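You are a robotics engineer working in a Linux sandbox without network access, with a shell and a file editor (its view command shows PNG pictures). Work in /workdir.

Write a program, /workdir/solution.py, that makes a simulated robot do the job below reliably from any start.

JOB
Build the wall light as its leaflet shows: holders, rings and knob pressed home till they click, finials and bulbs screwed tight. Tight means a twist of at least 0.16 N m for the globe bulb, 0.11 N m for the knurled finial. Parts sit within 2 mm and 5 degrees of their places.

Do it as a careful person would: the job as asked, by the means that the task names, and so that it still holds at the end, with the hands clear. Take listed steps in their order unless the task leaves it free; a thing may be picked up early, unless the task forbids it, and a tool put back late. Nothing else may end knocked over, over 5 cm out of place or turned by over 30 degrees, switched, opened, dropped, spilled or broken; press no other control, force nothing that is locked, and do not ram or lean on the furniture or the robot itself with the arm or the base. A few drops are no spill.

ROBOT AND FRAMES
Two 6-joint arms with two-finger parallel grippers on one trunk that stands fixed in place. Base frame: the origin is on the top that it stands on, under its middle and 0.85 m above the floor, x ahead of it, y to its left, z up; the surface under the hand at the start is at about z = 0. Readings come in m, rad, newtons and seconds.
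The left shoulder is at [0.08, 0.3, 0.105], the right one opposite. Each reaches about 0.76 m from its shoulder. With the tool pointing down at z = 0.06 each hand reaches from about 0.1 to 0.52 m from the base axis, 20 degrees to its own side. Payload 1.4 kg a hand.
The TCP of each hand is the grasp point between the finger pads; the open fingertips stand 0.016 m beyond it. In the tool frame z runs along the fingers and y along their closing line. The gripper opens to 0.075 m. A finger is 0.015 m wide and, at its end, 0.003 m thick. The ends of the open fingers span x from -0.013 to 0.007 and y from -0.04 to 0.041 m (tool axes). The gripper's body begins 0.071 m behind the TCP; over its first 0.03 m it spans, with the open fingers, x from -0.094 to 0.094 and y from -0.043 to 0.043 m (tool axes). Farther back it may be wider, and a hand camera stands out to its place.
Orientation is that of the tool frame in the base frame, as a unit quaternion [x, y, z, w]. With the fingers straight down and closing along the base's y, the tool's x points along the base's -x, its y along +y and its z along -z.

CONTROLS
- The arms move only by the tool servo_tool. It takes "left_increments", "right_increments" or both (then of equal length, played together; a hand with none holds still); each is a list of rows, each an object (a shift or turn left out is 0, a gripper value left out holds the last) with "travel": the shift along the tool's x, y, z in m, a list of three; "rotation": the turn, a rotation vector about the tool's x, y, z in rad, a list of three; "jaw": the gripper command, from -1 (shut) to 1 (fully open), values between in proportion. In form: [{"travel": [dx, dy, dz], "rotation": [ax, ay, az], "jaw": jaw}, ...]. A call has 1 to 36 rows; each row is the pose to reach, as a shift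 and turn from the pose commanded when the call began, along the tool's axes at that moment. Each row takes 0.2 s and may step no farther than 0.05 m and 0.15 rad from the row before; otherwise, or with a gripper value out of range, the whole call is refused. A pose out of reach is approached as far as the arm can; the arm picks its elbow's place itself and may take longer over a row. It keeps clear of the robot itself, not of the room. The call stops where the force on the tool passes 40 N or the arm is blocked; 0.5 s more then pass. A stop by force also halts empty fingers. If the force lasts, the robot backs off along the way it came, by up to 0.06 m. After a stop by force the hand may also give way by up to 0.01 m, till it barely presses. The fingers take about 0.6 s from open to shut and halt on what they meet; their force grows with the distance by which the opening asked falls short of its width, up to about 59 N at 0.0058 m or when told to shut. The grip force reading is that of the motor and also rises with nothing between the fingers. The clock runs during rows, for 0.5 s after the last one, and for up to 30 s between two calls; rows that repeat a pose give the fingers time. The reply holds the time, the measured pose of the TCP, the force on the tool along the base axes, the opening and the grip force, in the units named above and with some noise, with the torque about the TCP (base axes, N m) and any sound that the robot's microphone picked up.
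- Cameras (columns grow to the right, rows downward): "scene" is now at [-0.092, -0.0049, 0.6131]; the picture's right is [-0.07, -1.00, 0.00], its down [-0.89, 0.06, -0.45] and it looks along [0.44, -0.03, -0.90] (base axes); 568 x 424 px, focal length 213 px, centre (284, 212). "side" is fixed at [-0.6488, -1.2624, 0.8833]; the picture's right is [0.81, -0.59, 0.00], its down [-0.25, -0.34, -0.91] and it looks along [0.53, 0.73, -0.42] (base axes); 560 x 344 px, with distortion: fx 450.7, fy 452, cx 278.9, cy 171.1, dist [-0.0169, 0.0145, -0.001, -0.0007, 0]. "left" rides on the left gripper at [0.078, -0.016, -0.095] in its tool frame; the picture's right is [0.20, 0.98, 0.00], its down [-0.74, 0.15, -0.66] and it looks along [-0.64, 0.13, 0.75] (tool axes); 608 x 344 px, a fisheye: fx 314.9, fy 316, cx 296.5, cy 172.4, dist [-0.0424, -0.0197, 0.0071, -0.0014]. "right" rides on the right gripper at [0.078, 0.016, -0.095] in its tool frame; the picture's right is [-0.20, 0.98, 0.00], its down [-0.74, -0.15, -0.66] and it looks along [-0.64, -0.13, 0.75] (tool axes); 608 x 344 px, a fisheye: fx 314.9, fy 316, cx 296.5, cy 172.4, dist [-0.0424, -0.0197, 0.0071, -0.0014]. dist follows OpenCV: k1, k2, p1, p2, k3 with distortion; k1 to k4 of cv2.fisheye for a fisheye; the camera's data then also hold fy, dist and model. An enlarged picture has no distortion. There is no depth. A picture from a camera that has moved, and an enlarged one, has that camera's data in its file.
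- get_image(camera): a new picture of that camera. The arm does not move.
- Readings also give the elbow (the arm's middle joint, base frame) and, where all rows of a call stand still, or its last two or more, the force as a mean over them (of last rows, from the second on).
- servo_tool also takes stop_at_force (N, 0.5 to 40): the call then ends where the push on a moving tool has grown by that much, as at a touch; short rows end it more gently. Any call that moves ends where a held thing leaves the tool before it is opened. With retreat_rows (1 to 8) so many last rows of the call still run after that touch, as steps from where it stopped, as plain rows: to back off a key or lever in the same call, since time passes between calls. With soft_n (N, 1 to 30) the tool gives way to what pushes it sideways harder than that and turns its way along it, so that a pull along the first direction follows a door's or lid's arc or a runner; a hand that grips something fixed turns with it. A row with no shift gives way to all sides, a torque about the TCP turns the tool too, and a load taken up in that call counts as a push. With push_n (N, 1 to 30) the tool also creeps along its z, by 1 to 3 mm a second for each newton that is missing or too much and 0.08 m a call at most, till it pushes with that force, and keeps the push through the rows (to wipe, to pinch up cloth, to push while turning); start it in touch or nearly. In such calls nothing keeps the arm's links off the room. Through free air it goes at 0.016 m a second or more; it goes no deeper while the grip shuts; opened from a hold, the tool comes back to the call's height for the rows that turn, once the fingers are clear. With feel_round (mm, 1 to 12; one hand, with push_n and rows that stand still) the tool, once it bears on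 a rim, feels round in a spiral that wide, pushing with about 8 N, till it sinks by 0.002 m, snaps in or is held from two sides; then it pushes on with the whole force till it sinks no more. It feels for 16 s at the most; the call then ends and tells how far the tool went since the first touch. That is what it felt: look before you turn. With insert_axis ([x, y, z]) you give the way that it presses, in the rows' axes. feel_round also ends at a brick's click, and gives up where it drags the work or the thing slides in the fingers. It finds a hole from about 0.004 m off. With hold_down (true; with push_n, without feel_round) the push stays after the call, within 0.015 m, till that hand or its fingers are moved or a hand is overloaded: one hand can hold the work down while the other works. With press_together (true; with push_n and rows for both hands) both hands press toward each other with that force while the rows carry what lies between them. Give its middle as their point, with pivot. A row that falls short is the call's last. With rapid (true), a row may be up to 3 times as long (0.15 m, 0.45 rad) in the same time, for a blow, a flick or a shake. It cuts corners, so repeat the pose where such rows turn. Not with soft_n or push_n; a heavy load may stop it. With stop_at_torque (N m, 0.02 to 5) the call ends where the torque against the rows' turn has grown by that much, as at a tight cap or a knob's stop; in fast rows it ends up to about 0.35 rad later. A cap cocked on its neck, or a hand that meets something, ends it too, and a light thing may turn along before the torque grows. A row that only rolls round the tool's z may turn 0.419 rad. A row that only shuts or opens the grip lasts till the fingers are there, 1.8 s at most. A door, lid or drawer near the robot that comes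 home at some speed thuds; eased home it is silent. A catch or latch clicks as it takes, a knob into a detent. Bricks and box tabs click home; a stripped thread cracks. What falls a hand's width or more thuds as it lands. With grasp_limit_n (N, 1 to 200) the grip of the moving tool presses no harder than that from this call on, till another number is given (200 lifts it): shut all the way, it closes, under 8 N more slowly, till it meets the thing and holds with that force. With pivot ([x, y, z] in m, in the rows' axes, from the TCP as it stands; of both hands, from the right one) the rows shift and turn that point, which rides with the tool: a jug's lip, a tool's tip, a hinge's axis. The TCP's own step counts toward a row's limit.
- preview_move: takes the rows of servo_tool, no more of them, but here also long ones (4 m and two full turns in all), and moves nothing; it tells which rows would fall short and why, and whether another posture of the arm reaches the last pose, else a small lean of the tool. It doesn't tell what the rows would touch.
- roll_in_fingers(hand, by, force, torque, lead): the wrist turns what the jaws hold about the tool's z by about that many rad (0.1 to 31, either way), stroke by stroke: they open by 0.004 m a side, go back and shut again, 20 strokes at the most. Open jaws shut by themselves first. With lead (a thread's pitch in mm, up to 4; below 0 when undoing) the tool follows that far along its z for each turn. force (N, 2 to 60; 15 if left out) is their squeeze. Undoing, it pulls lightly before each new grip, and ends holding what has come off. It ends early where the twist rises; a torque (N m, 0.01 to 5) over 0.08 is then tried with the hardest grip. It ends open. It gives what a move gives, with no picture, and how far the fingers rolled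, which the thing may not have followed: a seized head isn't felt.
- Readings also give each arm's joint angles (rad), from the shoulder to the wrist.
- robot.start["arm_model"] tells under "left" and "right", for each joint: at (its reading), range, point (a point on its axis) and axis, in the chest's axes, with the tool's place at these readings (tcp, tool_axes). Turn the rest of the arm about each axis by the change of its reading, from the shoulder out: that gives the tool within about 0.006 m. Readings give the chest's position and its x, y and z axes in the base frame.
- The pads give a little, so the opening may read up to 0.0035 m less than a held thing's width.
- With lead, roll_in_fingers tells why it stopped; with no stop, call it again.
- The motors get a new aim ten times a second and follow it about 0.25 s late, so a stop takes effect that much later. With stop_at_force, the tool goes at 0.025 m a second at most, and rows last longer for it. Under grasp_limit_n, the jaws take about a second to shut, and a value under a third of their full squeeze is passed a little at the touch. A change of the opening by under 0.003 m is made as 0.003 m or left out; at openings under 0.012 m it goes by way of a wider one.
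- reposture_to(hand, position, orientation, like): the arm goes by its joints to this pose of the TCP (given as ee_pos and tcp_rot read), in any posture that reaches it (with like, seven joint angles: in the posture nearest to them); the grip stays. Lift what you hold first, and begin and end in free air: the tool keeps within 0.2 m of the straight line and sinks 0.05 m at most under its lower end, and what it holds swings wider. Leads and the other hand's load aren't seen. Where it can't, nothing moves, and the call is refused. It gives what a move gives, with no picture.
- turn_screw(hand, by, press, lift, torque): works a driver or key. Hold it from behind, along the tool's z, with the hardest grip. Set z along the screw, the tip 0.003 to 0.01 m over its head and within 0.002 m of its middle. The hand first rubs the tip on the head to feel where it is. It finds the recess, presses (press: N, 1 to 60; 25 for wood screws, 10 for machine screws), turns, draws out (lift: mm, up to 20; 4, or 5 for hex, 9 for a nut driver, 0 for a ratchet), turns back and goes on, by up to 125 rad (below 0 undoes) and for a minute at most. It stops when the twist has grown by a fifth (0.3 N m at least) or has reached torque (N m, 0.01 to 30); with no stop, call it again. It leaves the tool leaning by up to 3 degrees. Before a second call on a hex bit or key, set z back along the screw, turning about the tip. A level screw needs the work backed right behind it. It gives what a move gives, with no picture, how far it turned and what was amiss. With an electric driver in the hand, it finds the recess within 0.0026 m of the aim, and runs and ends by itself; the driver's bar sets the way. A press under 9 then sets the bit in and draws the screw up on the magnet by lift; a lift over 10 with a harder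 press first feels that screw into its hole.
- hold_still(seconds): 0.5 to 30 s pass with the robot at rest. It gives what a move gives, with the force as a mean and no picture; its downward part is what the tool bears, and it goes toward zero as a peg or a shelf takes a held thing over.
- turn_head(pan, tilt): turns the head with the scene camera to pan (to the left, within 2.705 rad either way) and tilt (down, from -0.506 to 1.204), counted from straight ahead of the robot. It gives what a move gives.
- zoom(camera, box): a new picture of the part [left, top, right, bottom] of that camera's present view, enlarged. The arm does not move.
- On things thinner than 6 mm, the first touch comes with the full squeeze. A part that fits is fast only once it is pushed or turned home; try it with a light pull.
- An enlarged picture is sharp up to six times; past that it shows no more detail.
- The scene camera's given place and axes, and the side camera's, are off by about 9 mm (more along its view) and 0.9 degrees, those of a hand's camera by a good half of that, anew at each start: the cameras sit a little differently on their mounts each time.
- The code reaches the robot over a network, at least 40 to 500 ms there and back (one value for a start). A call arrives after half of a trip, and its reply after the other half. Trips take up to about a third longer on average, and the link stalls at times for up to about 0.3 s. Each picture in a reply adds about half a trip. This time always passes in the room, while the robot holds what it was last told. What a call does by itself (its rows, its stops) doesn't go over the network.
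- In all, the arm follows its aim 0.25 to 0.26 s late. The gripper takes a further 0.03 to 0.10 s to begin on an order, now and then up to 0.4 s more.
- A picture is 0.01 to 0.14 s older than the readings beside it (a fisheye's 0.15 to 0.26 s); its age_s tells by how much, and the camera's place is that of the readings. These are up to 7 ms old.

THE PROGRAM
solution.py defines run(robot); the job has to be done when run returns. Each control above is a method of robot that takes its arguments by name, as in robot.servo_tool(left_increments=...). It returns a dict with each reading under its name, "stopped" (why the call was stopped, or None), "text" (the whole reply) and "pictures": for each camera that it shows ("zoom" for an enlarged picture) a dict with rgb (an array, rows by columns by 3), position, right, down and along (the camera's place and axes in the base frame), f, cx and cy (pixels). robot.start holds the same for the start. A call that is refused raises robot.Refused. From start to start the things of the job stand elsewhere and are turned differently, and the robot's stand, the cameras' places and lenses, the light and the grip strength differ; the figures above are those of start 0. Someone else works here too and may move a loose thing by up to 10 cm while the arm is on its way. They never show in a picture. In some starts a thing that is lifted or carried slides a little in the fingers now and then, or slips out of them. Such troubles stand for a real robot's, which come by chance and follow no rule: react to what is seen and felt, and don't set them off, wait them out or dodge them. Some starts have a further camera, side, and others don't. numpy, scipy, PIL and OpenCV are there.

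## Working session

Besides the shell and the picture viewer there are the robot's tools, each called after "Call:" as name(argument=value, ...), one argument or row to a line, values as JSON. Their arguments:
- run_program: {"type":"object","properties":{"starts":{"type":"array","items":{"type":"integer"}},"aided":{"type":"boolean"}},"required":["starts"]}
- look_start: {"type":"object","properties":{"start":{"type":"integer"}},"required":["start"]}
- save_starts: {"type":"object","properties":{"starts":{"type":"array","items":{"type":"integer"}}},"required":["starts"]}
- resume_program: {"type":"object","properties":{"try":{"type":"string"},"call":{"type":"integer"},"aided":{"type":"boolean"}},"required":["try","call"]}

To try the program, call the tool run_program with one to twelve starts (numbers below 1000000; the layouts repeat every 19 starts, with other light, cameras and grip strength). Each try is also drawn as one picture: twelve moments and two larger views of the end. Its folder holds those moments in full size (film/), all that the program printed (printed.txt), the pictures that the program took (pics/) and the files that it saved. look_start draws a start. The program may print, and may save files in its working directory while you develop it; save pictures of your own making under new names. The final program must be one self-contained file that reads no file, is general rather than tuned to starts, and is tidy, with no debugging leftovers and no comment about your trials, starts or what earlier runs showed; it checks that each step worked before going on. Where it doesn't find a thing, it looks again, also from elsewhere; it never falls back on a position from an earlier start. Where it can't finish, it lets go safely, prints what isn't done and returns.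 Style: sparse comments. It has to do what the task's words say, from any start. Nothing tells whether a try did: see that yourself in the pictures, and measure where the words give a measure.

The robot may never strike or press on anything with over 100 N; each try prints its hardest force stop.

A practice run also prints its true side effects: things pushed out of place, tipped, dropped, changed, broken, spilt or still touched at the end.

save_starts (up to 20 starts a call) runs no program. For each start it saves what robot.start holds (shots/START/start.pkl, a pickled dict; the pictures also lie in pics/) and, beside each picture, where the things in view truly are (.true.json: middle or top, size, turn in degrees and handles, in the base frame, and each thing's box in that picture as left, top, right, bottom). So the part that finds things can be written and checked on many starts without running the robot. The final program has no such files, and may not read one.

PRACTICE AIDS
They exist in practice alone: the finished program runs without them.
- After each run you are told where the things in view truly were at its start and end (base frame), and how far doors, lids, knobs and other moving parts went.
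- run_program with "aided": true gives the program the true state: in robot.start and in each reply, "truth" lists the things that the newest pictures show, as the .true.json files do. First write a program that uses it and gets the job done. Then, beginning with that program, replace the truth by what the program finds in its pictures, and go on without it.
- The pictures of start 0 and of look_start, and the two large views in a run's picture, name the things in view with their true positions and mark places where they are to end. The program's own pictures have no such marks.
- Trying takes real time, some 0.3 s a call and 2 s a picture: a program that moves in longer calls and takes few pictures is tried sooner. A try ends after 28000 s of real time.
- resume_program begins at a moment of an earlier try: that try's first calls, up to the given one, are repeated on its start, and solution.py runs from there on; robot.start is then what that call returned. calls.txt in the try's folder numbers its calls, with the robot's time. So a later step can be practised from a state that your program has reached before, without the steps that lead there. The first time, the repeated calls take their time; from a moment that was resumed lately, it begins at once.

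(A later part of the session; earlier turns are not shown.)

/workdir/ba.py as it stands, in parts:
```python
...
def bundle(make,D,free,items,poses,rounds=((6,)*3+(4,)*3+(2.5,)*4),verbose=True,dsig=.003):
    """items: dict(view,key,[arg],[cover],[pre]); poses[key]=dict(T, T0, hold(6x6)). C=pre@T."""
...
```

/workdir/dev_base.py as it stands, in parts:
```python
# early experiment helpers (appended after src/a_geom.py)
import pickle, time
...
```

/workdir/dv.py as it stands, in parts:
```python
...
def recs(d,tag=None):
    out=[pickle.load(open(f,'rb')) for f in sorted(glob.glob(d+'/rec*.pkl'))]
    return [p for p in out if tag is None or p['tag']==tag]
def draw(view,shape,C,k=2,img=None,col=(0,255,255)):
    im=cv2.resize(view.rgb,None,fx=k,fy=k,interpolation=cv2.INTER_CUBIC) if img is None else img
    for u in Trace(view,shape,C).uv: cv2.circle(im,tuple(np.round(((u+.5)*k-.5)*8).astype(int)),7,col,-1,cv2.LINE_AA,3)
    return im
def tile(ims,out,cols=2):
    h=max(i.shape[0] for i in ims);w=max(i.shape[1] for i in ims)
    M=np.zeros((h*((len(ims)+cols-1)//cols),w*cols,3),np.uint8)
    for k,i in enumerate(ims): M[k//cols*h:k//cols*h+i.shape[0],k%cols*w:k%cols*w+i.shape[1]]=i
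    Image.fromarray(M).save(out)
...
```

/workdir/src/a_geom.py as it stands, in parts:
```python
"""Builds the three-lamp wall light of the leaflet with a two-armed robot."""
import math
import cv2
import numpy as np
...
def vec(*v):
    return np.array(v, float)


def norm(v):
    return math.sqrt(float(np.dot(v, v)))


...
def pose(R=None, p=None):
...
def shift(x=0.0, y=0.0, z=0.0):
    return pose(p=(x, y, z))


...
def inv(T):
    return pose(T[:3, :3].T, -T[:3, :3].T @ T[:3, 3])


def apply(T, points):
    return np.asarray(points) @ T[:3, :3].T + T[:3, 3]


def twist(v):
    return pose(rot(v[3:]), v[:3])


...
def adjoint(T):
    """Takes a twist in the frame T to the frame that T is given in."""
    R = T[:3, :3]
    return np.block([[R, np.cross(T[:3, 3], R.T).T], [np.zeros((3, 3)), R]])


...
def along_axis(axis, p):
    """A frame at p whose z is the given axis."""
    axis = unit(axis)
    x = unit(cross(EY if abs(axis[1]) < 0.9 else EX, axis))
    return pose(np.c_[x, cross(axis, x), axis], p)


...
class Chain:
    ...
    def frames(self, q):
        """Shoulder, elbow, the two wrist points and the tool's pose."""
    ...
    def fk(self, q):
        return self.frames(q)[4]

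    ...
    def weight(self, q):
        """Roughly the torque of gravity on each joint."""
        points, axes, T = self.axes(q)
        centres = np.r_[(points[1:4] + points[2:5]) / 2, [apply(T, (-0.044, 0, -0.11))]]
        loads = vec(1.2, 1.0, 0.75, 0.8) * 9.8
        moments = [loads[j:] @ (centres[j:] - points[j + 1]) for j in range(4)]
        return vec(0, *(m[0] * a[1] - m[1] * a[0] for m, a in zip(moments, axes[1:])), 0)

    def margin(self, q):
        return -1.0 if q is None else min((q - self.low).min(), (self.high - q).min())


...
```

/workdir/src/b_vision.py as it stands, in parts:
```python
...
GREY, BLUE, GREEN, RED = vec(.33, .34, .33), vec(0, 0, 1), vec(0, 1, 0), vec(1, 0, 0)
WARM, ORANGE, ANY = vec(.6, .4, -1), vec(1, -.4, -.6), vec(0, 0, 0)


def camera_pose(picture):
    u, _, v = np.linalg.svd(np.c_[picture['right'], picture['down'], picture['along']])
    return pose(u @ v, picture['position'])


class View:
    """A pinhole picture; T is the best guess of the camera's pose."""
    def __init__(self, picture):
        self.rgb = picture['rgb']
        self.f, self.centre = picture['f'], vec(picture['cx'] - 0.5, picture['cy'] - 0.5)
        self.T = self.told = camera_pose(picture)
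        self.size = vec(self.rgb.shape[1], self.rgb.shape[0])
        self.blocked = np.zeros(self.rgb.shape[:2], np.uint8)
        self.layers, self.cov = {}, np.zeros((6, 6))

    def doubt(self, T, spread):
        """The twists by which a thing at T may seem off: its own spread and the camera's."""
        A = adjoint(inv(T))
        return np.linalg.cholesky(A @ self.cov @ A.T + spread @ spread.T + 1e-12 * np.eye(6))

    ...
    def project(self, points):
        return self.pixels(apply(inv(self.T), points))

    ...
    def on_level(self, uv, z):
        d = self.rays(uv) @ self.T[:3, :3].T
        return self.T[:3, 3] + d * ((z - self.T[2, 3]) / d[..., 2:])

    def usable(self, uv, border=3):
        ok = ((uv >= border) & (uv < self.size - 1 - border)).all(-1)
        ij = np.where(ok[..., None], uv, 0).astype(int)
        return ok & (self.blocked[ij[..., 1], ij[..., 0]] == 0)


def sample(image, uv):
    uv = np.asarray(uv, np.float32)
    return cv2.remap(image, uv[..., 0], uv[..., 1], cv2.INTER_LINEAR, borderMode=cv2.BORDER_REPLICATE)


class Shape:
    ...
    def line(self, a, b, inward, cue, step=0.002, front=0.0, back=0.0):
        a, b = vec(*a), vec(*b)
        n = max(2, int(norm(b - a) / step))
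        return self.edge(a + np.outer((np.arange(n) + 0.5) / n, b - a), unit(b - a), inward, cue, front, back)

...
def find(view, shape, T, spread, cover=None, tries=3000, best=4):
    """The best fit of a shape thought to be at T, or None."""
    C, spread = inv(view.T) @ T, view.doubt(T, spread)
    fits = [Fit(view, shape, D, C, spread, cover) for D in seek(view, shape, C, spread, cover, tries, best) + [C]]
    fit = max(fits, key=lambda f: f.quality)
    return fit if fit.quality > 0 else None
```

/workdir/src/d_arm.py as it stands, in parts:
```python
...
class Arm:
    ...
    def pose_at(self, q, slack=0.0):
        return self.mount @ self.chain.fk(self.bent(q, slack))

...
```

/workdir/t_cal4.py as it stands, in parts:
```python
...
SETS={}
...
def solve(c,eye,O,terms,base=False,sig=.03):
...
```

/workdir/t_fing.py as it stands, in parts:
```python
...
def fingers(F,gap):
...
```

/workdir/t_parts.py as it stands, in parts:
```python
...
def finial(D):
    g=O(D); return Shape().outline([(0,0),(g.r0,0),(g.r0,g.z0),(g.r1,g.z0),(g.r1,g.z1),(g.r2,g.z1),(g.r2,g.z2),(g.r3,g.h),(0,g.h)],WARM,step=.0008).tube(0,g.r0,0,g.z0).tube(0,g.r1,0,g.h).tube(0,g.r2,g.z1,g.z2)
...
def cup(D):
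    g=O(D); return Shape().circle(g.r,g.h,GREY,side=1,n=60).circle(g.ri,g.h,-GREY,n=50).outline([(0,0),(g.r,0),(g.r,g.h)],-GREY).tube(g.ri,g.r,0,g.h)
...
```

View /workdir/tmp/a.png

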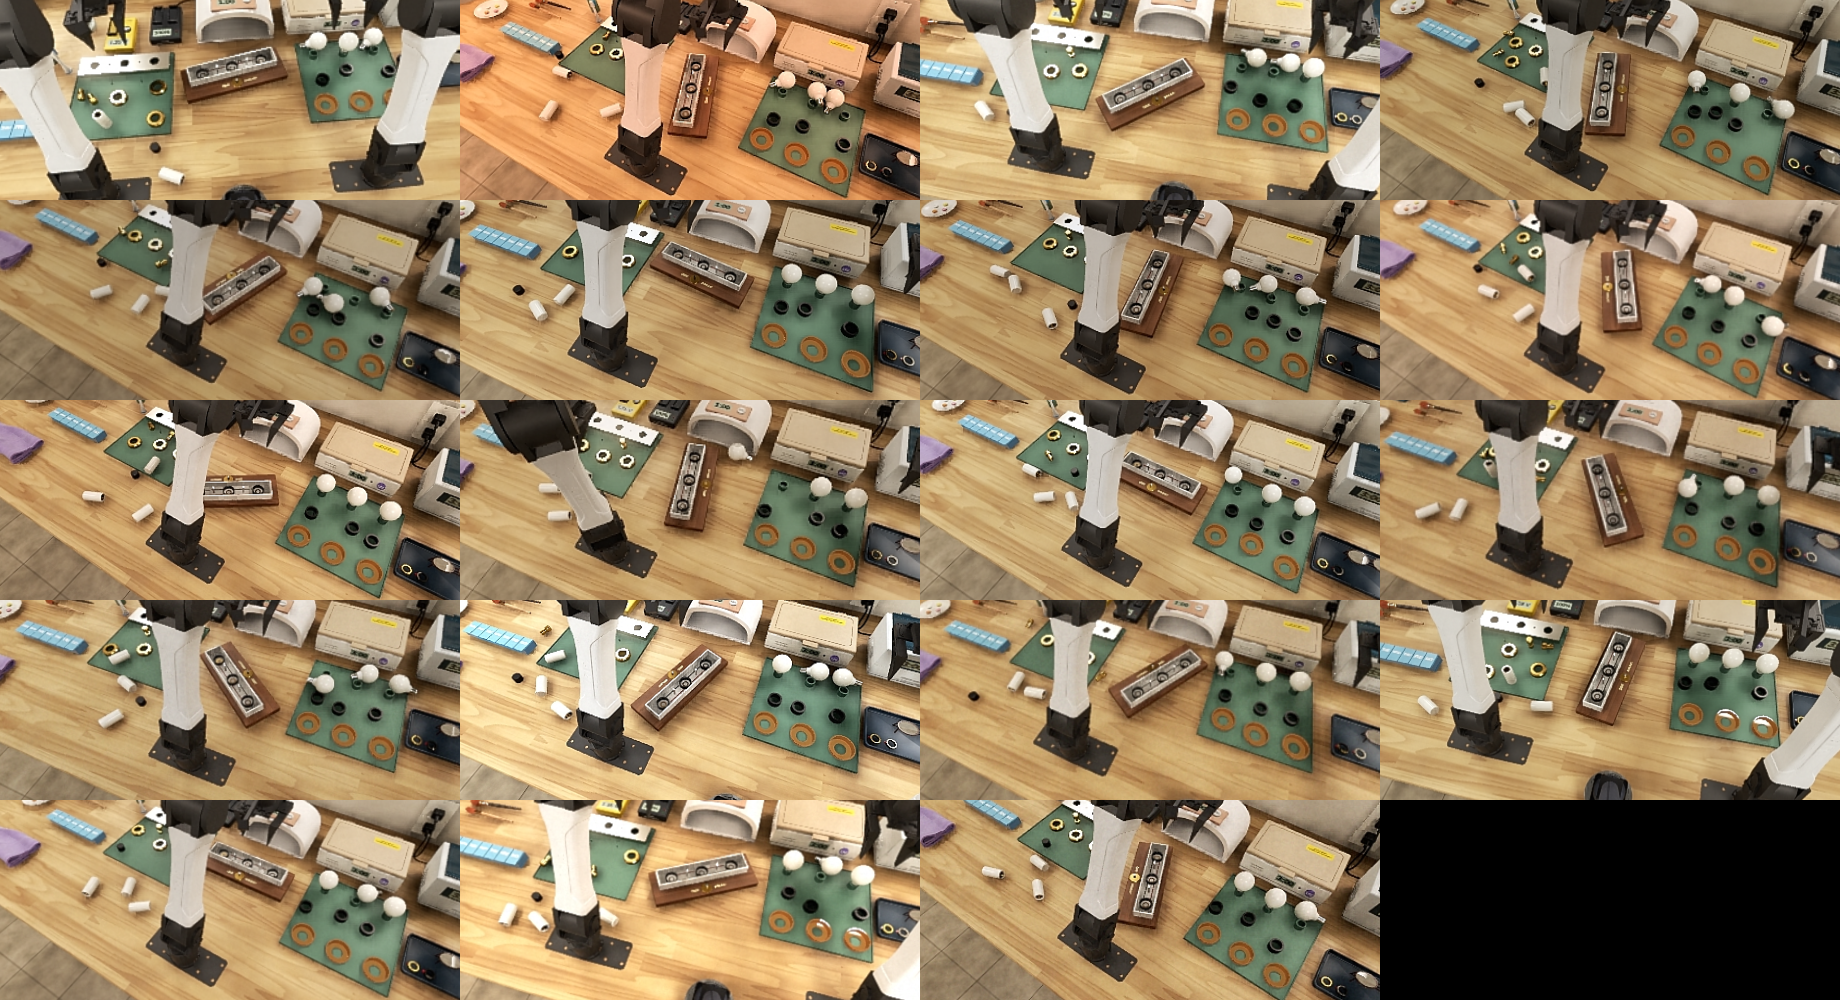

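```bash
cd /workdir && cat >> dv.py <<'EOF'
import json
def truth_of(s):
    th={}
    for f in glob.glob(f'/workdir/shots/{s%19}/pics/*.true.json'):
        for t in json.load(open(f))['things']: th[(t['name'],tuple(t['centre']))]=t
    return list(th.values())
EOF
cat > t_v.py <<'EOF'
exec(open('dv.py').read())
ims=[]
for s in (0,2,5,9,12,15,17):
    rs=[p for p in recs(f'runs/008_start{s}') if p['tag']=='surveyA' or p['tag']=='surveyB']
    for t in truth_of(s):
        if t['name']=='lamp holder':
            best=None
            for p in rs:
                v=View(p); uv=v.project(t['centre'])
                if v.usable(uv,45):
                    c=cv2.getRectSubPix(v.rgb,(110,110),tuple(map(float,uv))); sc=-abs((c[...,2]>170).mean()-.2)
                    if best is None or sc>best[0]: best=(sc,c)
            if best:
                c=cv2.resize(best[1],None,fx=2.3,fy=2.3,interpolation=cv2.INTER_CUBIC); cv2.putText(c,'%d y%d'%(s,t['yaw']),(3,15),0,.5,(255,0,255),1); ims.append(c)
tile(ims,'tmp/a.png',7)
print([t for t in truth_of(0) if t['name'] in('lamp holder','globe bulb')])
EOF
python3 t_v.py
```

```text
[{'name': 'lamp holder', 'centre': [0.09, 0.153, 0.013], 'size': [0.025, 0.025, 0.051], 'yaw': 66.0, 'tilt': 90, 'foot_top_z': [0.0, 0.025]}, {'name': 'globe bulb', 'centre': [0.428, -0.226, 0.024], 'size': [0.048, 0.048, 0.074], 'yaw': 28.0, 'tilt': 71, 'foot_top_z': [-0.019, 0.068]}, {'name': 'lamp holder', 'centre': [0.158, 0.361, 0.013], 'size': [0.025, 0.025, 0.051], 'yaw': 125.0, 'tilt': 90, 'foot_top_z': [0.0, 0.025]}, {'name': 'globe bulb', 'centre': [0.396, -0.308, 0.042], 'size': [0.048, 0.048, 0.074], 'yaw': -90.0, 'tilt': 0, 'foot_top_z': [0.005, 0.079]}, {'name': 'lamp holder', 'centre': [0.235, 0.318, 0.031], 'size': [0.025, 0.025, 0.051], 'yaw':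 -90.0, 'tilt': 0, 'foot_top_z': [0.005, 0.056], 'box': [364, -151, 471, -73]}]
```

View /workdir/tmp/a.png

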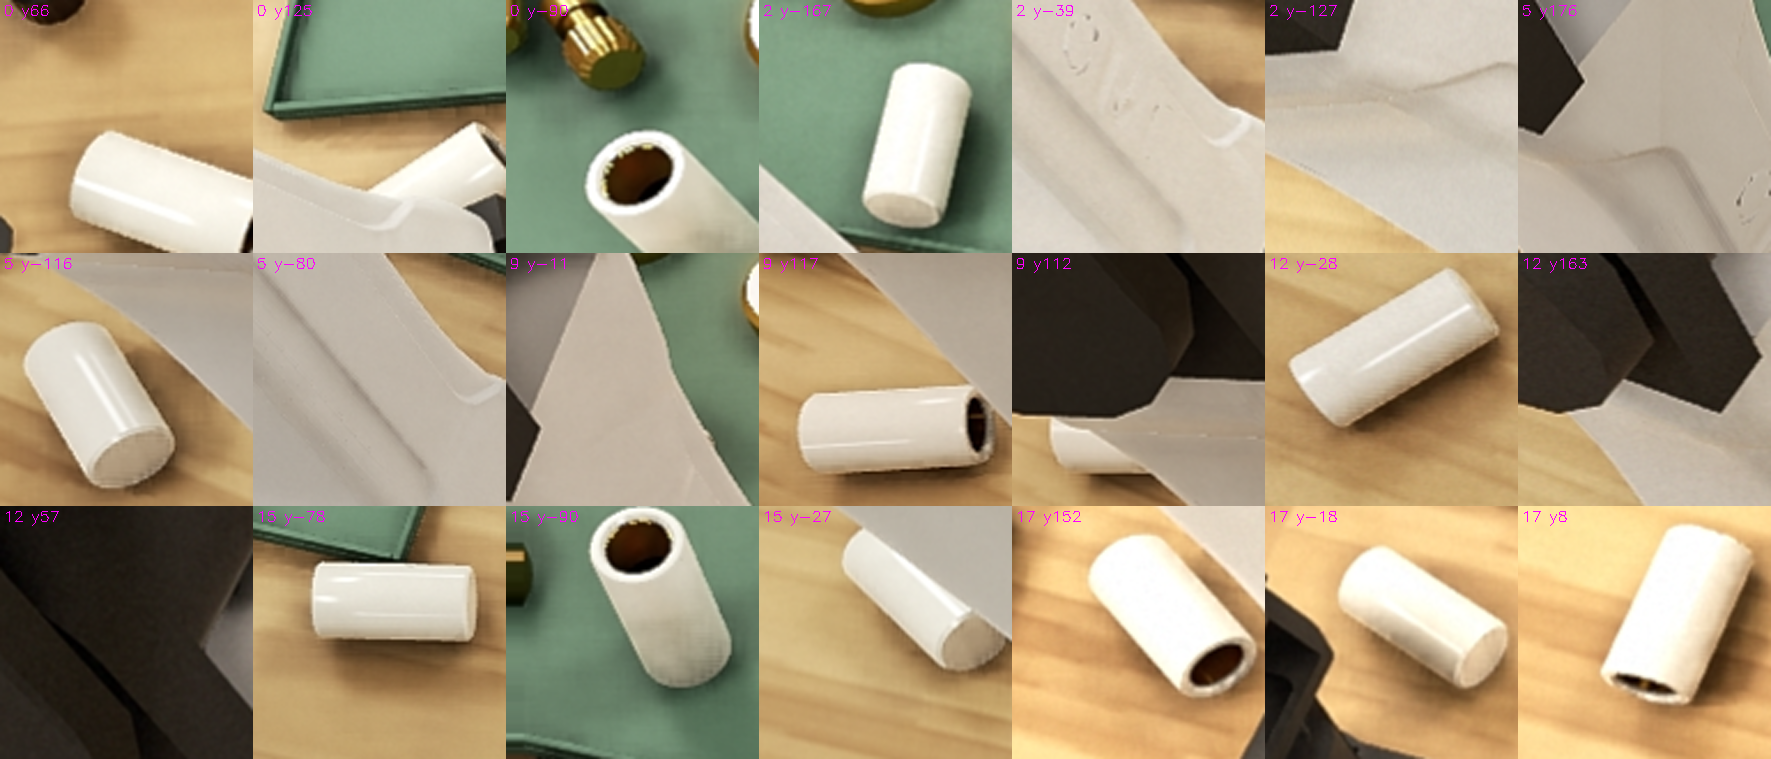

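```bash
cd /workdir
cat > t_v.py <<'EOF'
exec(open('t_cal4.py').read().split("if __name__")[0])
d='runs/008_start0'; ims=[]
def box(im,v,lo,hi,col):
    P=np.array([[x,y,z] for x in(lo[0],hi[0]) for y in(lo[1],hi[1]) for z in(lo[2],hi[2])])*1e-3
    if (apply(inv(v.T),P)[:,2]<.02).any(): return
    uv=v.project(P).astype(int)
    for i in range(8):
        for b in(1,2,4):
            if not i&b: cv2.line(im,tuple(map(int,uv[i])),tuple(map(int,uv[i|b])),col,1,cv2.LINE_AA)
B=eval(sys.argv[1])
for h,idx in (('left',(3,9,13,20)),('right',(2,5,8,11))):
    c,eye,O=SETS[d,h]; x=solve(c,eye,O,['dir','g'],1,sig=.004)[0]
    cand=[]
    for o in O:
        p=pickle.load(open(f"{d}/rec{o['i']:03d}.pkl",'rb')); v=View(p); q=o['qq']
        v.T=twist(x[15:21])@c.fk(q+x[:6]+x[21:27]*o['dir']+x[27:33]*o['g'])@twist(x[6:12])@eye
        cand.append((v.usable(v.project([(.5,y,z) for y in np.arange(-.3,.3,.05) for z in(0,.04,.08)])).sum(),v))
    for _,v in sorted(cand,key=lambda a:-a[0])[:3]:
        im=v.rgb.copy()
        for k,(lo,hi) in enumerate(B): box(im,v,lo,hi,[(255,0,255),(0,255,255),(0,0,255)][k%3])
        ims.append(im)
tile(ims,'tmp/a.png',3)
EOF
python3 t_v.py "[((470,-95,0),(600,95,85)),((475,-350,0),(600,-135,80)),((475,130,0),(560,210,35))]"
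```

```text
(no output)
```

View /workdir/tmp/a.png

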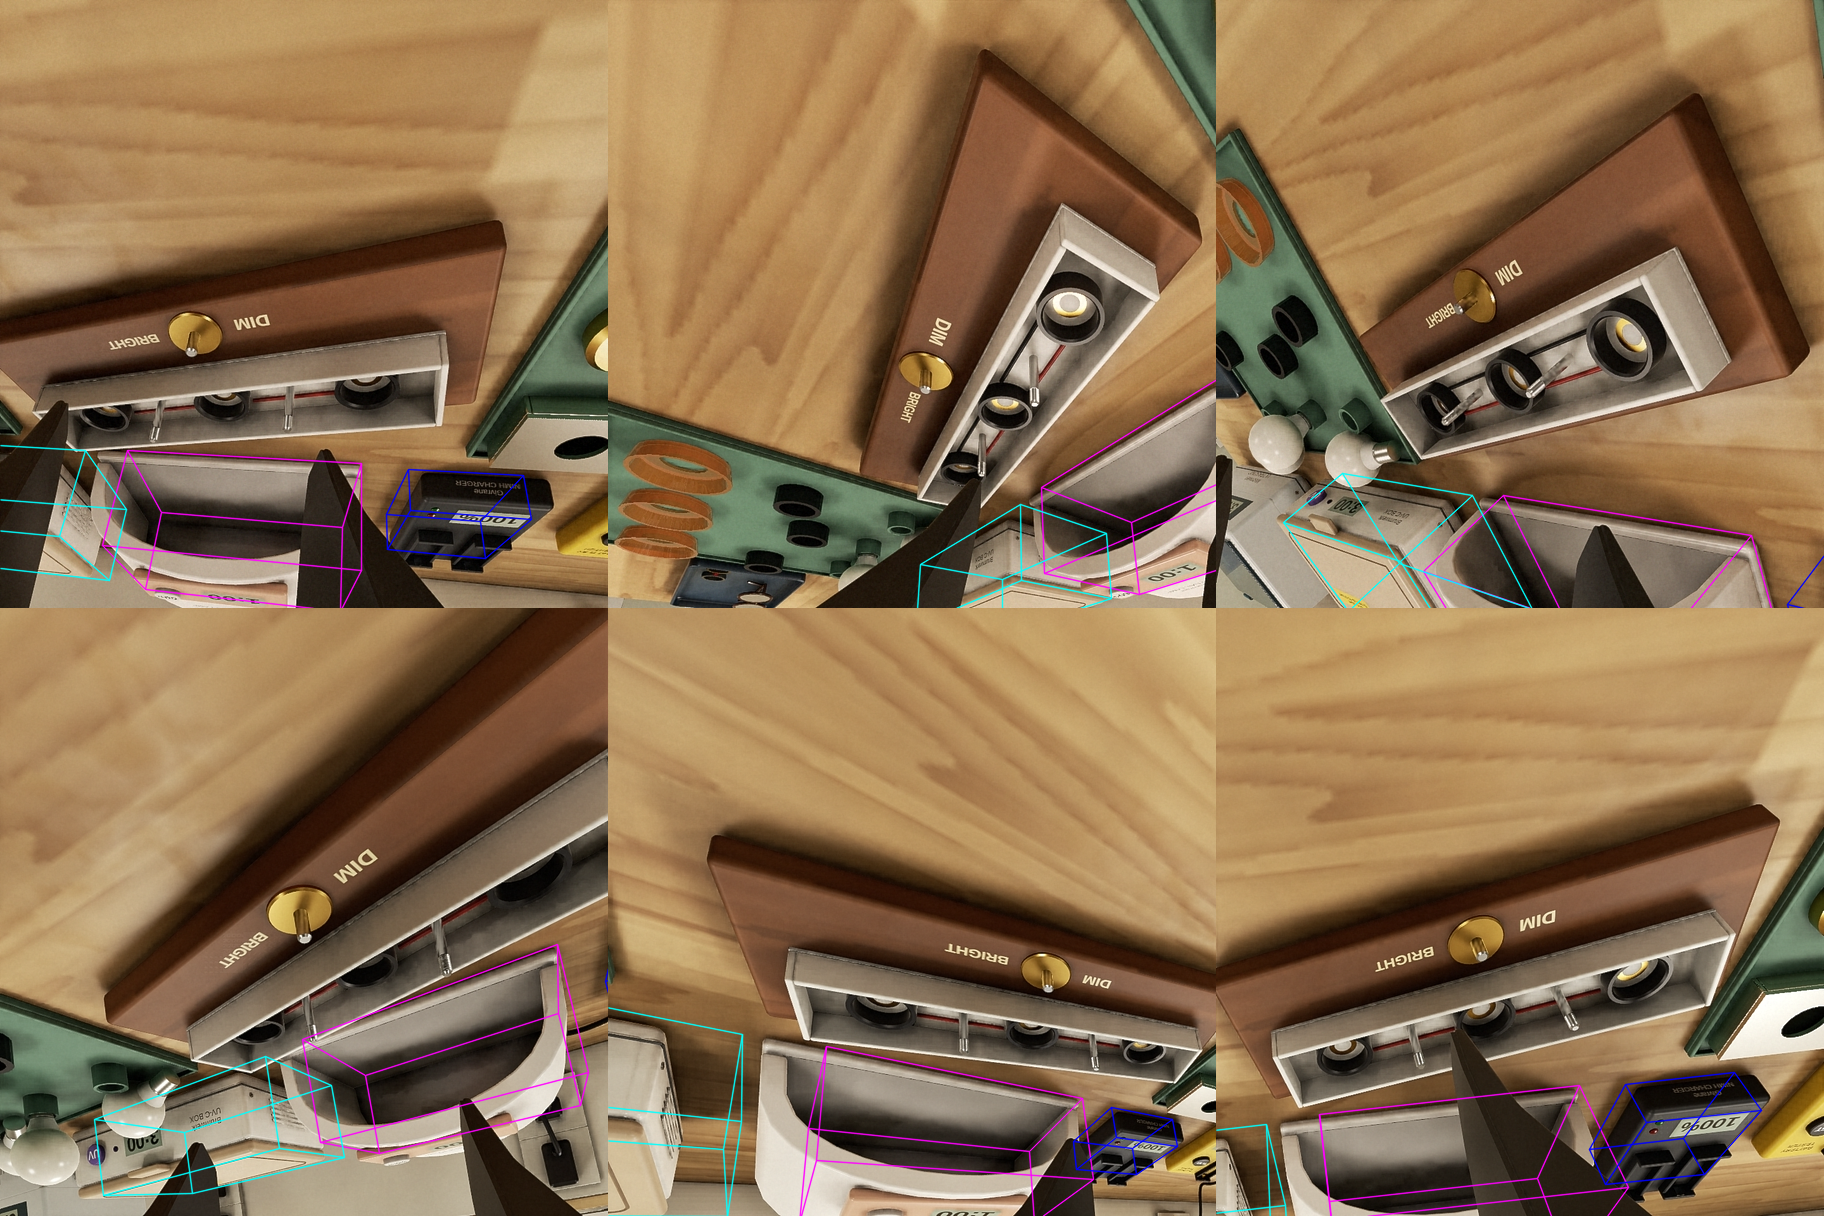

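```bash
cd /workdir
cat > src/e_space.py <<'EOF'


# --------------------------------------------------------------- clearance

def solid(T, half, round_xy=0.0, round_all=0.0, weight=1.0):
    """A rounded box; the gap to it counts weight times, so that floors may be neared."""
    return np.r_[T[:3, :3].ravel(), T[:3, 3], half, round_xy, round_all, weight]


def slab(T, low, high, weight=1.0):
    return solid(T @ pose(p=(vec(*low) + high) / 2), (vec(*high) - low) / 2, weight=weight)


def drum(T, r, low, high, weight=1.0):
    return solid(T @ shift(z=(low + high) / 2), (0, 0, (high - low) / 2), r, weight=weight)


def rod(a, b, r):
    return solid(along_axis(b - a + 1e-9, (a + b) / 2), (0, 0, norm(b - a) / 2), 0, r)


def finger_points():
    points = []
    for z in (15.5, 12, 8, 3, -4, -13, -22, -33, -46, -60):
        back = np.interp(z, (-60, -45, 15.5), (-94, -62, -10))
        thick = np.interp(z, (-60, -41, -13, 13), (27, 19.5, 7.8, 3.2))
        for x in np.linspace(back, 6.5, 4 + int((6.5 - back) / 20)):
            points += [(x, 0, z), (x, thick, z)]
    return mm(*points)


FINGER = finger_points()
HAND = mm(*[(x, y, -86, 15) for x in (-80, -56, -32, -8) for y in (-29, 0, 29)],
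          *[(-44, 0, z, 36) for z in (-122, -150, -178)], *[(x, 0, -122 + 0.1 * x, 15) for x in (5, 25, 45, 65)],
          (88, -14, -112, 19), (88, 14, -112, 19))


class Space:
    """Solids to keep clear of."""
    FAR = 0.04

    def __init__(self, solids):
        s = np.array(solids, np.float32)
        self.turn, self.centre, self.half = s[:, :9].reshape(-1, 3, 3), s[:, 9:12], s[:, 12:15]
        self.round_xy, self.round_all, self.weight = s[:, 15:].T
        size = self.half + self.round_all[:, None] + np.outer(self.round_xy, (1, 1, 0))
        size = (abs(self.turn) @ size[..., None])[..., 0] + self.FAR
        self.low, self.high = self.centre - size, self.centre + size

    def gap(self, balls):
        """The least gap to any of these balls (x, y, z, radius), up to FAR."""
        p, r = balls[:, :3].astype(np.float32), balls[:, 3:].astype(np.float32)
        near = np.flatnonzero(((p + r).max(0) > self.low).all(1) & ((p - r).min(0) < self.high).all(1))
        if not len(near):
            return self.FAR
        d = abs((p - self.centre[near, None]) @ self.turn[near]) - self.half[near, None]
        x, y, z = d[..., 0], d[..., 1], d[..., 2]
        flat = np.hypot(np.maximum(x, 0), np.maximum(y, 0)) + np.minimum(np.maximum(x, y), 0) - self.round_xy[near, None]
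        d = np.hypot(np.maximum(flat, 0), np.maximum(z, 0)) + np.minimum(np.maximum(flat, z), 0) - r.T
        return min(self.FAR, float(((d.min(1) - self.round_all[near]) * self.weight[near]).min()))

    def hand_gap(self, arm, q, opening, load=None):
        """The gap round the arm at q, with load's balls (in the tool's frame) in its fingers."""
        shoulder, elbow, wrist, centre, T = arm.chain.frames(q + arm.x[:6])
        T, links = arm.mount @ T, apply(arm.mount, [shoulder, elbow, wrist, centre])
        tips = FINGER + (0, opening / 2, 0)
        tips = np.c_[np.r_[tips, tips * (1, -1, 1)], np.zeros(2 * len(tips))]
        balls = np.r_[HAND, tips] if load is None else np.r_[HAND, tips, load]
        balls[:, :3] = apply(T, balls[:, :3])
        upper = links[1] - links[0]
        d = balls[:, :3] - links[0]
        d -= np.outer(np.clip(d @ upper / (upper @ upper), 0, 1), upper)
        own = (np.linalg.norm(d, axis=1) - balls[:, 3]).min() - 0.04
        fore = [np.r_[links[2] + s * (links[1] - links[2]), 0.04] for s in (0, 0.3, 0.6)]
        return min(own, self.gap(balls[len(HAND):]), self.gap(np.r_[balls[:len(HAND)], fore]))


def arm_solids(arm):
    shoulder, elbow, wrist, centre, T = arm.chain.frames(arm.q + arm.x[:6])
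    p, T = apply(arm.mount, [shoulder, elbow, wrist, centre]), arm.mount @ T
    return [rod(a, b, 0.045) for a, b in zip(p, p[1:])] + [
        slab(T, mm(-94, -62, -170), mm(8, 62, -45)), slab(T, mm(-62, -58, -45), mm(8, 58, 16)),
        slab(T, mm(0, -35, -135), mm(107, 35, -93))]


def tucked(waist):
    return vec(waist, -0.1, 1.55, 1.3, math.pi / 2, 0)


def route(arm, space, goal, opening, load=None, margin=0.02):
    """Joint waypoints from where the arm is to goal, or None."""
    start, levers = arm.q, vec(0.4, 0.45, 0.35, 0.24, 0.2, 0.12)
    length = lambda a, b: norm((a - b) * levers)
    ends = [(q, min(margin, space.hand_gap(arm, q, opening, load)) - 0.001) for q in (start, goal)]
    known = {}

    def clear(a, b):
        key = a.tobytes(), b.tobytes()
        if key not in known:
            steps = np.linspace(0, 1, 2 + int(length(a, b) / 0.008))
            known[key] = all(
                space.hand_gap(arm, q, opening, load) >= min(margin, *(g + 0.2 * length(q, e) for e, g in ends))
                for q in (a + s * (b - a) for s in np.r_[steps[::7], steps]))
        return known[key]

    def exits(q):
        T = arm.pose_at(q)
        lifts = [arm.solve(S) for h in (0.03, 0.07) for S in (shift(z=h) @ T, T @ shift(z=-h))]
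        raised = [q - vec(0, a, b, 0, 0, 0) for a, b in ((0.12, 0), (0.28, 0), (0, 0.2), (0.15, 0.3))]
        return [q] + [v for v in lifts + raised + [tucked(q[0])] if arm.chain.margin(v) > 0.02]

    rng = np.random.default_rng(0)
    outs, ins = exits(start), exits(goal)
    middles = [tucked((start[0] + goal[0]) / 2) + rng.normal(size=6) * (0.3, 0.3, 0.3, 0.3, 0.4, 0.7) for _ in range(8)]
    paths = [[start, a, b, goal] for a in outs for b in ins]
    detours = [[start, a, m, b, goal] for m in middles if arm.chain.margin(m) > 0.05 for a in outs for b in ins]
    for group in (paths, detours):
        for path in sorted(group, key=lambda p: sum(length(a, b) + 0.01 * (a is not b) for a, b in zip(p, p[1:]))):
            if all(a is b or clear(a, b) for a, b in zip(path, path[1:])):
                return [b for a, b in zip(path, path[1:]) if a is not b]
    return None
EOF
cat > t_bd.py <<'EOF'
exec(open('dv.py').read())
ims=[]
for s in (0,1,4,13,17,10):
    p=pickle.load(open(f'shots/{s}/start.pkl','rb'))['pictures']['scene']; v=View(p)
    g=np.array([(x,y,0) for x in np.arange(0.0,.45,.01) for y in np.arange(-.5,.7,.01)]); uv=v.project(g); c=sample(v.rgb,uv[v.usable(uv)][None])[0].astype(float)
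    t=np.log(c+8); f=np.c_[t[:,0]-t[:,1],t[:,1]-t[:,2]]; k=(f[:,1]>.25)&(f[:,0]>.08)&(t[:,1]>np.median(t[:,1])); w=np.median(c[k],0); print(s,w)
    t=np.log(cv2.GaussianBlur(v.rgb,(0,0),.6)*(vec(205,166,108)/w)+8)-np.log(vec(205,166,108)+8)
    u,vv,l=t[...,0]-t[...,1],t[...,1]-t[...,2],t[...,1]
    m=np.zeros(v.rgb.shape,np.uint8)
    m[(u>.2)&(vv<u-.2)&(l<-.45)]=(255,0,0); m[(u<-.27)]=(0,255,0)
    ims+= [v.rgb[100:330],m[100:330]]
tile(ims,'tmp/a.png',4)
EOF
python3 t_bd.py
```

```text
0 [217. 183. 126.]
1 [231. 158.  96.]
4 [175. 142.  94.]
13 [235. 201. 143.]
17 [249. 204. 137.]
10 [200. 167. 115.]
```

View /workdir/tmp/a.png

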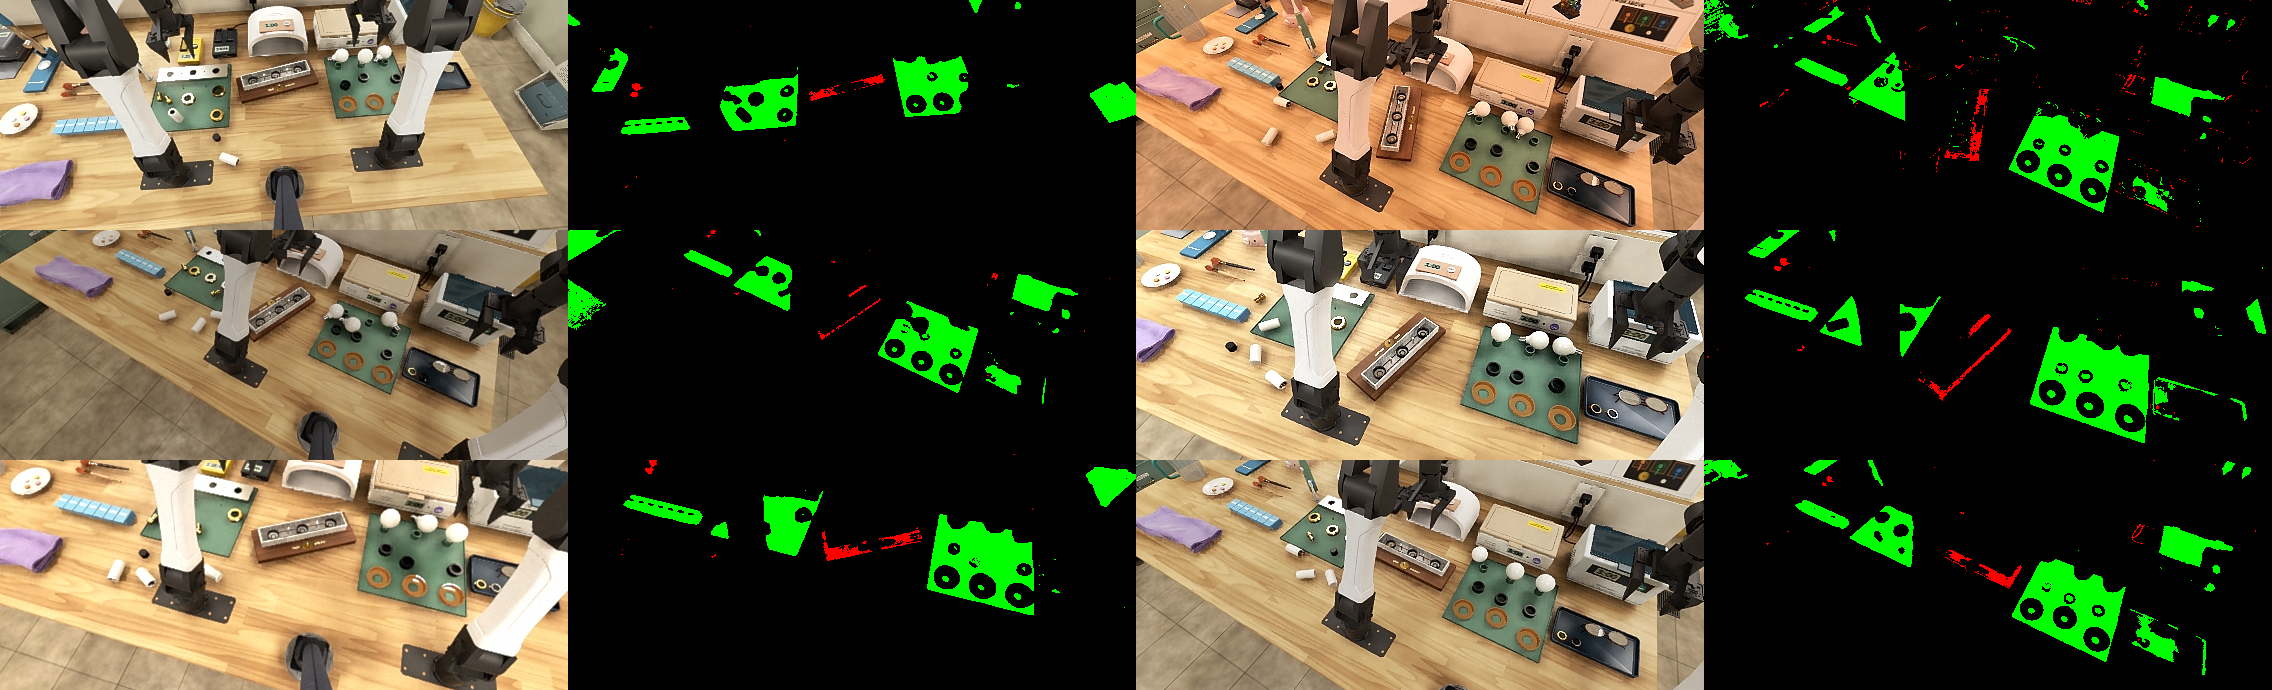

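```bash
cd /workdir && cat > t_v.py <<'EOF'
exec(open('t_parts.py').read().split("if __name__")[0])
rs=recs('runs/007_start0'); VT=pickle.load(open('tmp/V7.pkl','rb')); V={}
for p in rs[:32]:
    v=View(p); v.T=VT[p['tag']][len(V.setdefault(p['tag'],[]))]; a=adjoint(v.T@shift(0,0,.15))*vec(1.5,1.5,1.5,3,3,3)*1e-3; v.cov=a@a.T; V[p['tag']].append(v)
k=1885/1624/.62; v=V['finial'][4]
D=dict(r0=.0065,z0=.011,r1=.0047,z1=.017,r2=.0085,z2=.027,r3=.006,h=.03); items=[];poses={}; ims=[]
for n,(a,b) in enumerate((((1140,598),(1248,630)),((1037,583),(1120,650)))):
    A=v.on_level((np.array(a)-(975,325))*k,.0115); B=v.on_level((np.array(b)-(975,325))*k,.0135); print(A,B,norm(A-B))
    T=along_axis(B-A,A)
    for i,w in enumerate(V['finial']):
        S=np.diag([.0007]*3+[.04,.04,1e-4]); f=find(w,finial(D),T,S)
        if f and f.quality>.2 and f.count>20:
            S=w.doubt(T,S); poses[n,i]=dict(T=f.C,T0=inv(w.T)@T,hold=np.linalg.inv(S@S.T)); items.append(dict(view=w,key=(n,i)))
D=bundle(finial,D,list(D),items,poses,rounds=(12,10,8,6,6,4,4,3,3,2.5))
im=draw(v,finial(D),poses[0,4]['T'],1); ims.append(draw(v,finial(D),poses[1,4]['T'],1,im)[400:])
D=dict(r=.012,ri=.009,h=.018);items=[];poses={}; T=shift(.396,-.224,.005)
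for i,w in enumerate(V['bulb']):
    S=np.diag([.0005]*3+[1e-3,1e-3,1e-4]); f=find(w,cup(D),T,S); S=w.doubt(T,S); poses[i]=dict(T=f.C,T0=inv(w.T)@T,hold=np.linalg.inv(S@S.T)); items.append(dict(view=w,key=i))
D=bundle(cup,D,list(D),items,poses,rounds=(12,10,8,6,6,4,4,3,3,2.5)); ims.append(draw(items[1]['view'],cup(D),items[1]['C'],1)[50:258])
for s,uv in ((2,None),(5,0),(12,0),(17,0),(15,0),(9,0)):
    ims.append(cv2.resize(recs(f'runs/008_start{s}','surveyA')[2]['rgb'][:260],(608,278)))
tile(ims,'tmp/a.png',3)
EOF
python3 t_v.py
```

```text
[0.3175 0.3733 0.0115] [0.292  0.3494 0.0135] 0.03491440679774634
[0.337  0.397  0.0115] [0.3054 0.3874 0.0135] 0.03309670273654954
q 0.72 r0=6.83(0.03) z0=10.19(0.07) r1=4.82(0.03) z1=18.29(0.10) r2=8.86(0.05) z2=28.69(0.28) r3=7.38(0.61) h=30.09(0.34)
q 0.68 r=11.72(0.06) ri=8.83(0.04) h=15.30(0.23)
```

View /workdir/tmp/a.png

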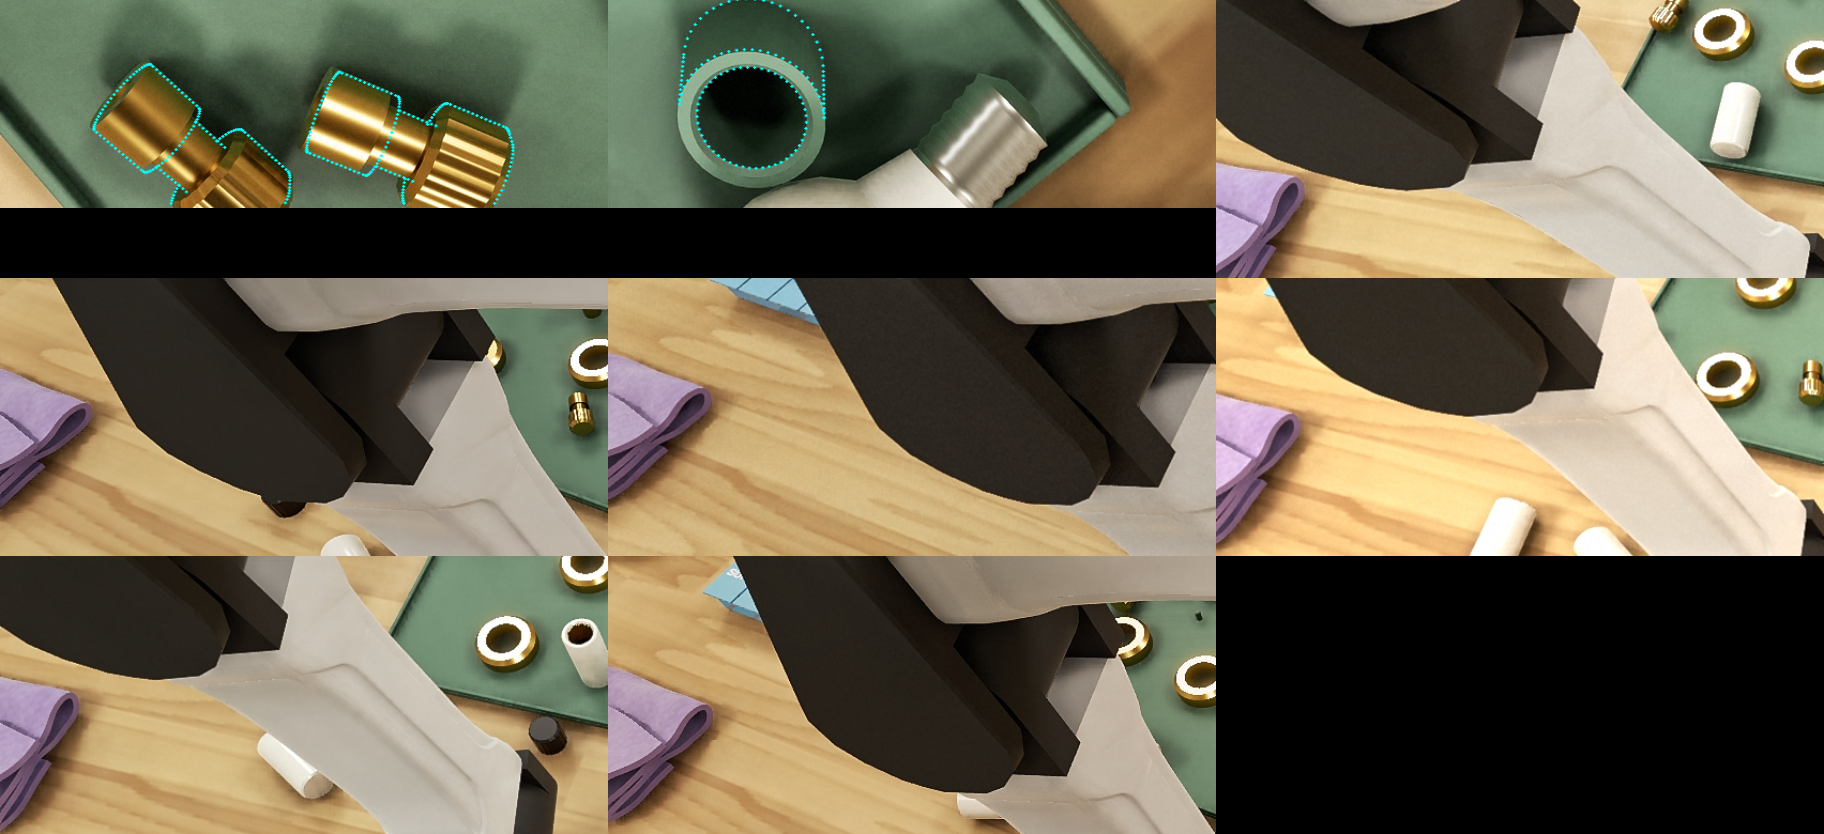

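```bash
cd /workdir && python3 - <<'EOF'
s=open('src/b_vision.py').read()
s=s.replace('''def camera_pose(picture):''','''WOOD = vec(205, 166, 108)


def camera_pose(picture):''').replace('''vec(0, 0, 0)


WOOD''','''vec(0, 0, 0)
WOOD''')
s=s.replace('''        self.layers, self.cov = {}, np.zeros((6, 6))
''','''        self.layers, self.cov, self.wood = {}, np.zeros((6, 6)), WOOD

    def reduced(self, k):
        small = copy.copy(self)
        small.size, small.f, small.centre, small.layers = self.size // k, self.f / k, (self.centre + 0.5) / k - 0.5, {}
        w, h = small.size.astype(int)
        small.rgb = cv2.resize(self.rgb[:h * k, :w * k], (w, h), interpolation=cv2.INTER_AREA)
        small.blocked = self.blocked[k // 2::k, k // 2::k][:h, :w].copy()
        return small

    def wood_colour(self):
        """The colour of the bench top as this camera shows it."""
        uv = self.project([(x, y, 0) for x in np.arange(0.02, 0.44, 0.008) for y in np.arange(-0.5, 0.7, 0.008)])
        colours = sample(self.rgb, uv[self.usable(uv)][None])[0].astype(float)
        t = np.log(colours + 8)
        colours = colours[(t[:, 1] - t[:, 2] > 0.25) & (t[:, 0] - t[:, 1] > 0.06) & (t[:, 1] > 4.5)]
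        return np.median(colours[colours[:, 1] >= np.median(colours[:, 1])], 0) if len(colours) > 100 else None

    def tint(self, name):
        """Which pixels have this colour, judged against the wood."""
        if name not in self.layers:
            rgb = cv2.GaussianBlur(self.rgb.astype(np.float32), (0, 0), 0.9) * (WOOD / self.wood).astype(np.float32)
            t = np.log(rgb + 8) - np.log(WOOD + 8).astype(np.float32)
            red, yellow, light = t[..., 0] - t[..., 1], t[..., 1] - t[..., 2], t[..., 1]
            shade = np.minimum(light, 0)
            redder, yellower = red + 0.3 * shade, yellow + 0.4 * shade
            green = (red < -0.29) & (yellow > -0.37) & (yellow < 0.1) & (light > -1.3)
            self.layers.update(
                green=green, white=(yellow < -0.18) & (red > -0.29) & (light > -0.4),
                black=(light < -1.05) | ((light < -0.3) & (yellow < -0.27) & (red > -0.29)),
                brass=((yellower > 0.17) & (redder < 0.16)) | ((yellow > 0.12) & (red < -0.08)),
                amber=(redder > 0.07) & (yellower > 0.03) & (light > -0.9),
                wood=(abs(redder + 0.02) < 0.11) & (yellower < 0.17) & (yellower > -0.2) & (light > -0.9))
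        return self.layers[name]
''')
open('src/b_vision.py','w').write(s)
s=open('src/a_geom.py').read().replace('import math\n','import copy\nimport math\n'); open('src/a_geom.py','w').write(s)
EOF
cat > t_v.py <<'EOF'
exec(open('dv.py').read())
def show(v):
    m=np.zeros(v.rgb.shape,np.uint8)+np.array((0,0,120),np.uint8)
    for n,c in(('wood',(90,70,40)),('green',(0,110,0)),('black',(0,0,0)),('white',(255,255,255)),('brass',(255,255,0))): m[v.tint(n)]=c
    m[v.tint('amber')]=(255,0,0); m[v.tint('amber')&v.tint('brass')]=(255,128,0)
    return cv2.resize(np.r_[v.rgb[:424,:568],m[:424,:568]],None,fx=.62,fy=.62,interpolation=cv2.INTER_AREA)
ims=[]
for s,i in ((17,9),(17,5),(12,7),(2,8),(15,5)):
    w=View(pickle.load(open(f'shots/{s}/start.pkl','rb'))['pictures']['scene']).wood_colour()
    v=View(recs(f'runs/008_start{s}')[i]); v.wood=w; ims.append(show(v))
for s,h,i in ((0,'left',4),(12,'right',3),(5,'left',7),(17,'right',5),(9,'left',11)):
    rs=[p for p in recs(f'runs/008_start{s}','board') if p['cam']==h]; ws=[View(p).wood_colour() for p in rs[:8]]; print(s,[w.astype(int).tolist() for w in ws if w is not None])
    v=View(rs[i]); v.wood=np.median([w for w in ws if w is not None],0); ims.append(show(v))
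tile(ims,'tmp/a.png',5)
EOF
python3 t_v.py
```

```text
0 [[194, 152, 98], [181, 143, 92], [182, 146, 100], [203, 158, 102], [207, 165, 108], [192, 150, 96], [196, 154, 99], [190, 150, 96]]
12 [[219, 179, 123], [203, 167, 114], [191, 158, 108], [203, 169, 118], [202, 165, 111], [211, 174, 123], [227, 193, 140], [223, 180, 121]]
5 [[207, 163, 109], [188, 147, 96], [185, 144, 93], [204, 161, 106], [200, 156, 101], [203, 164, 110], [203, 161, 108], [191, 149, 98]]
17 [[195, 161, 111], [225, 179, 118], [216, 173, 114], [215, 177, 121], [202, 162, 108], [215, 177, 123], [208, 167, 112], [208, 166, 108]]
9 [[210, 162, 104], [214, 166, 109], [197, 153, 100], [211, 164, 107], [217, 169, 112], [216, 170, 115], [224, 176, 117], [197, 155, 104]]
```

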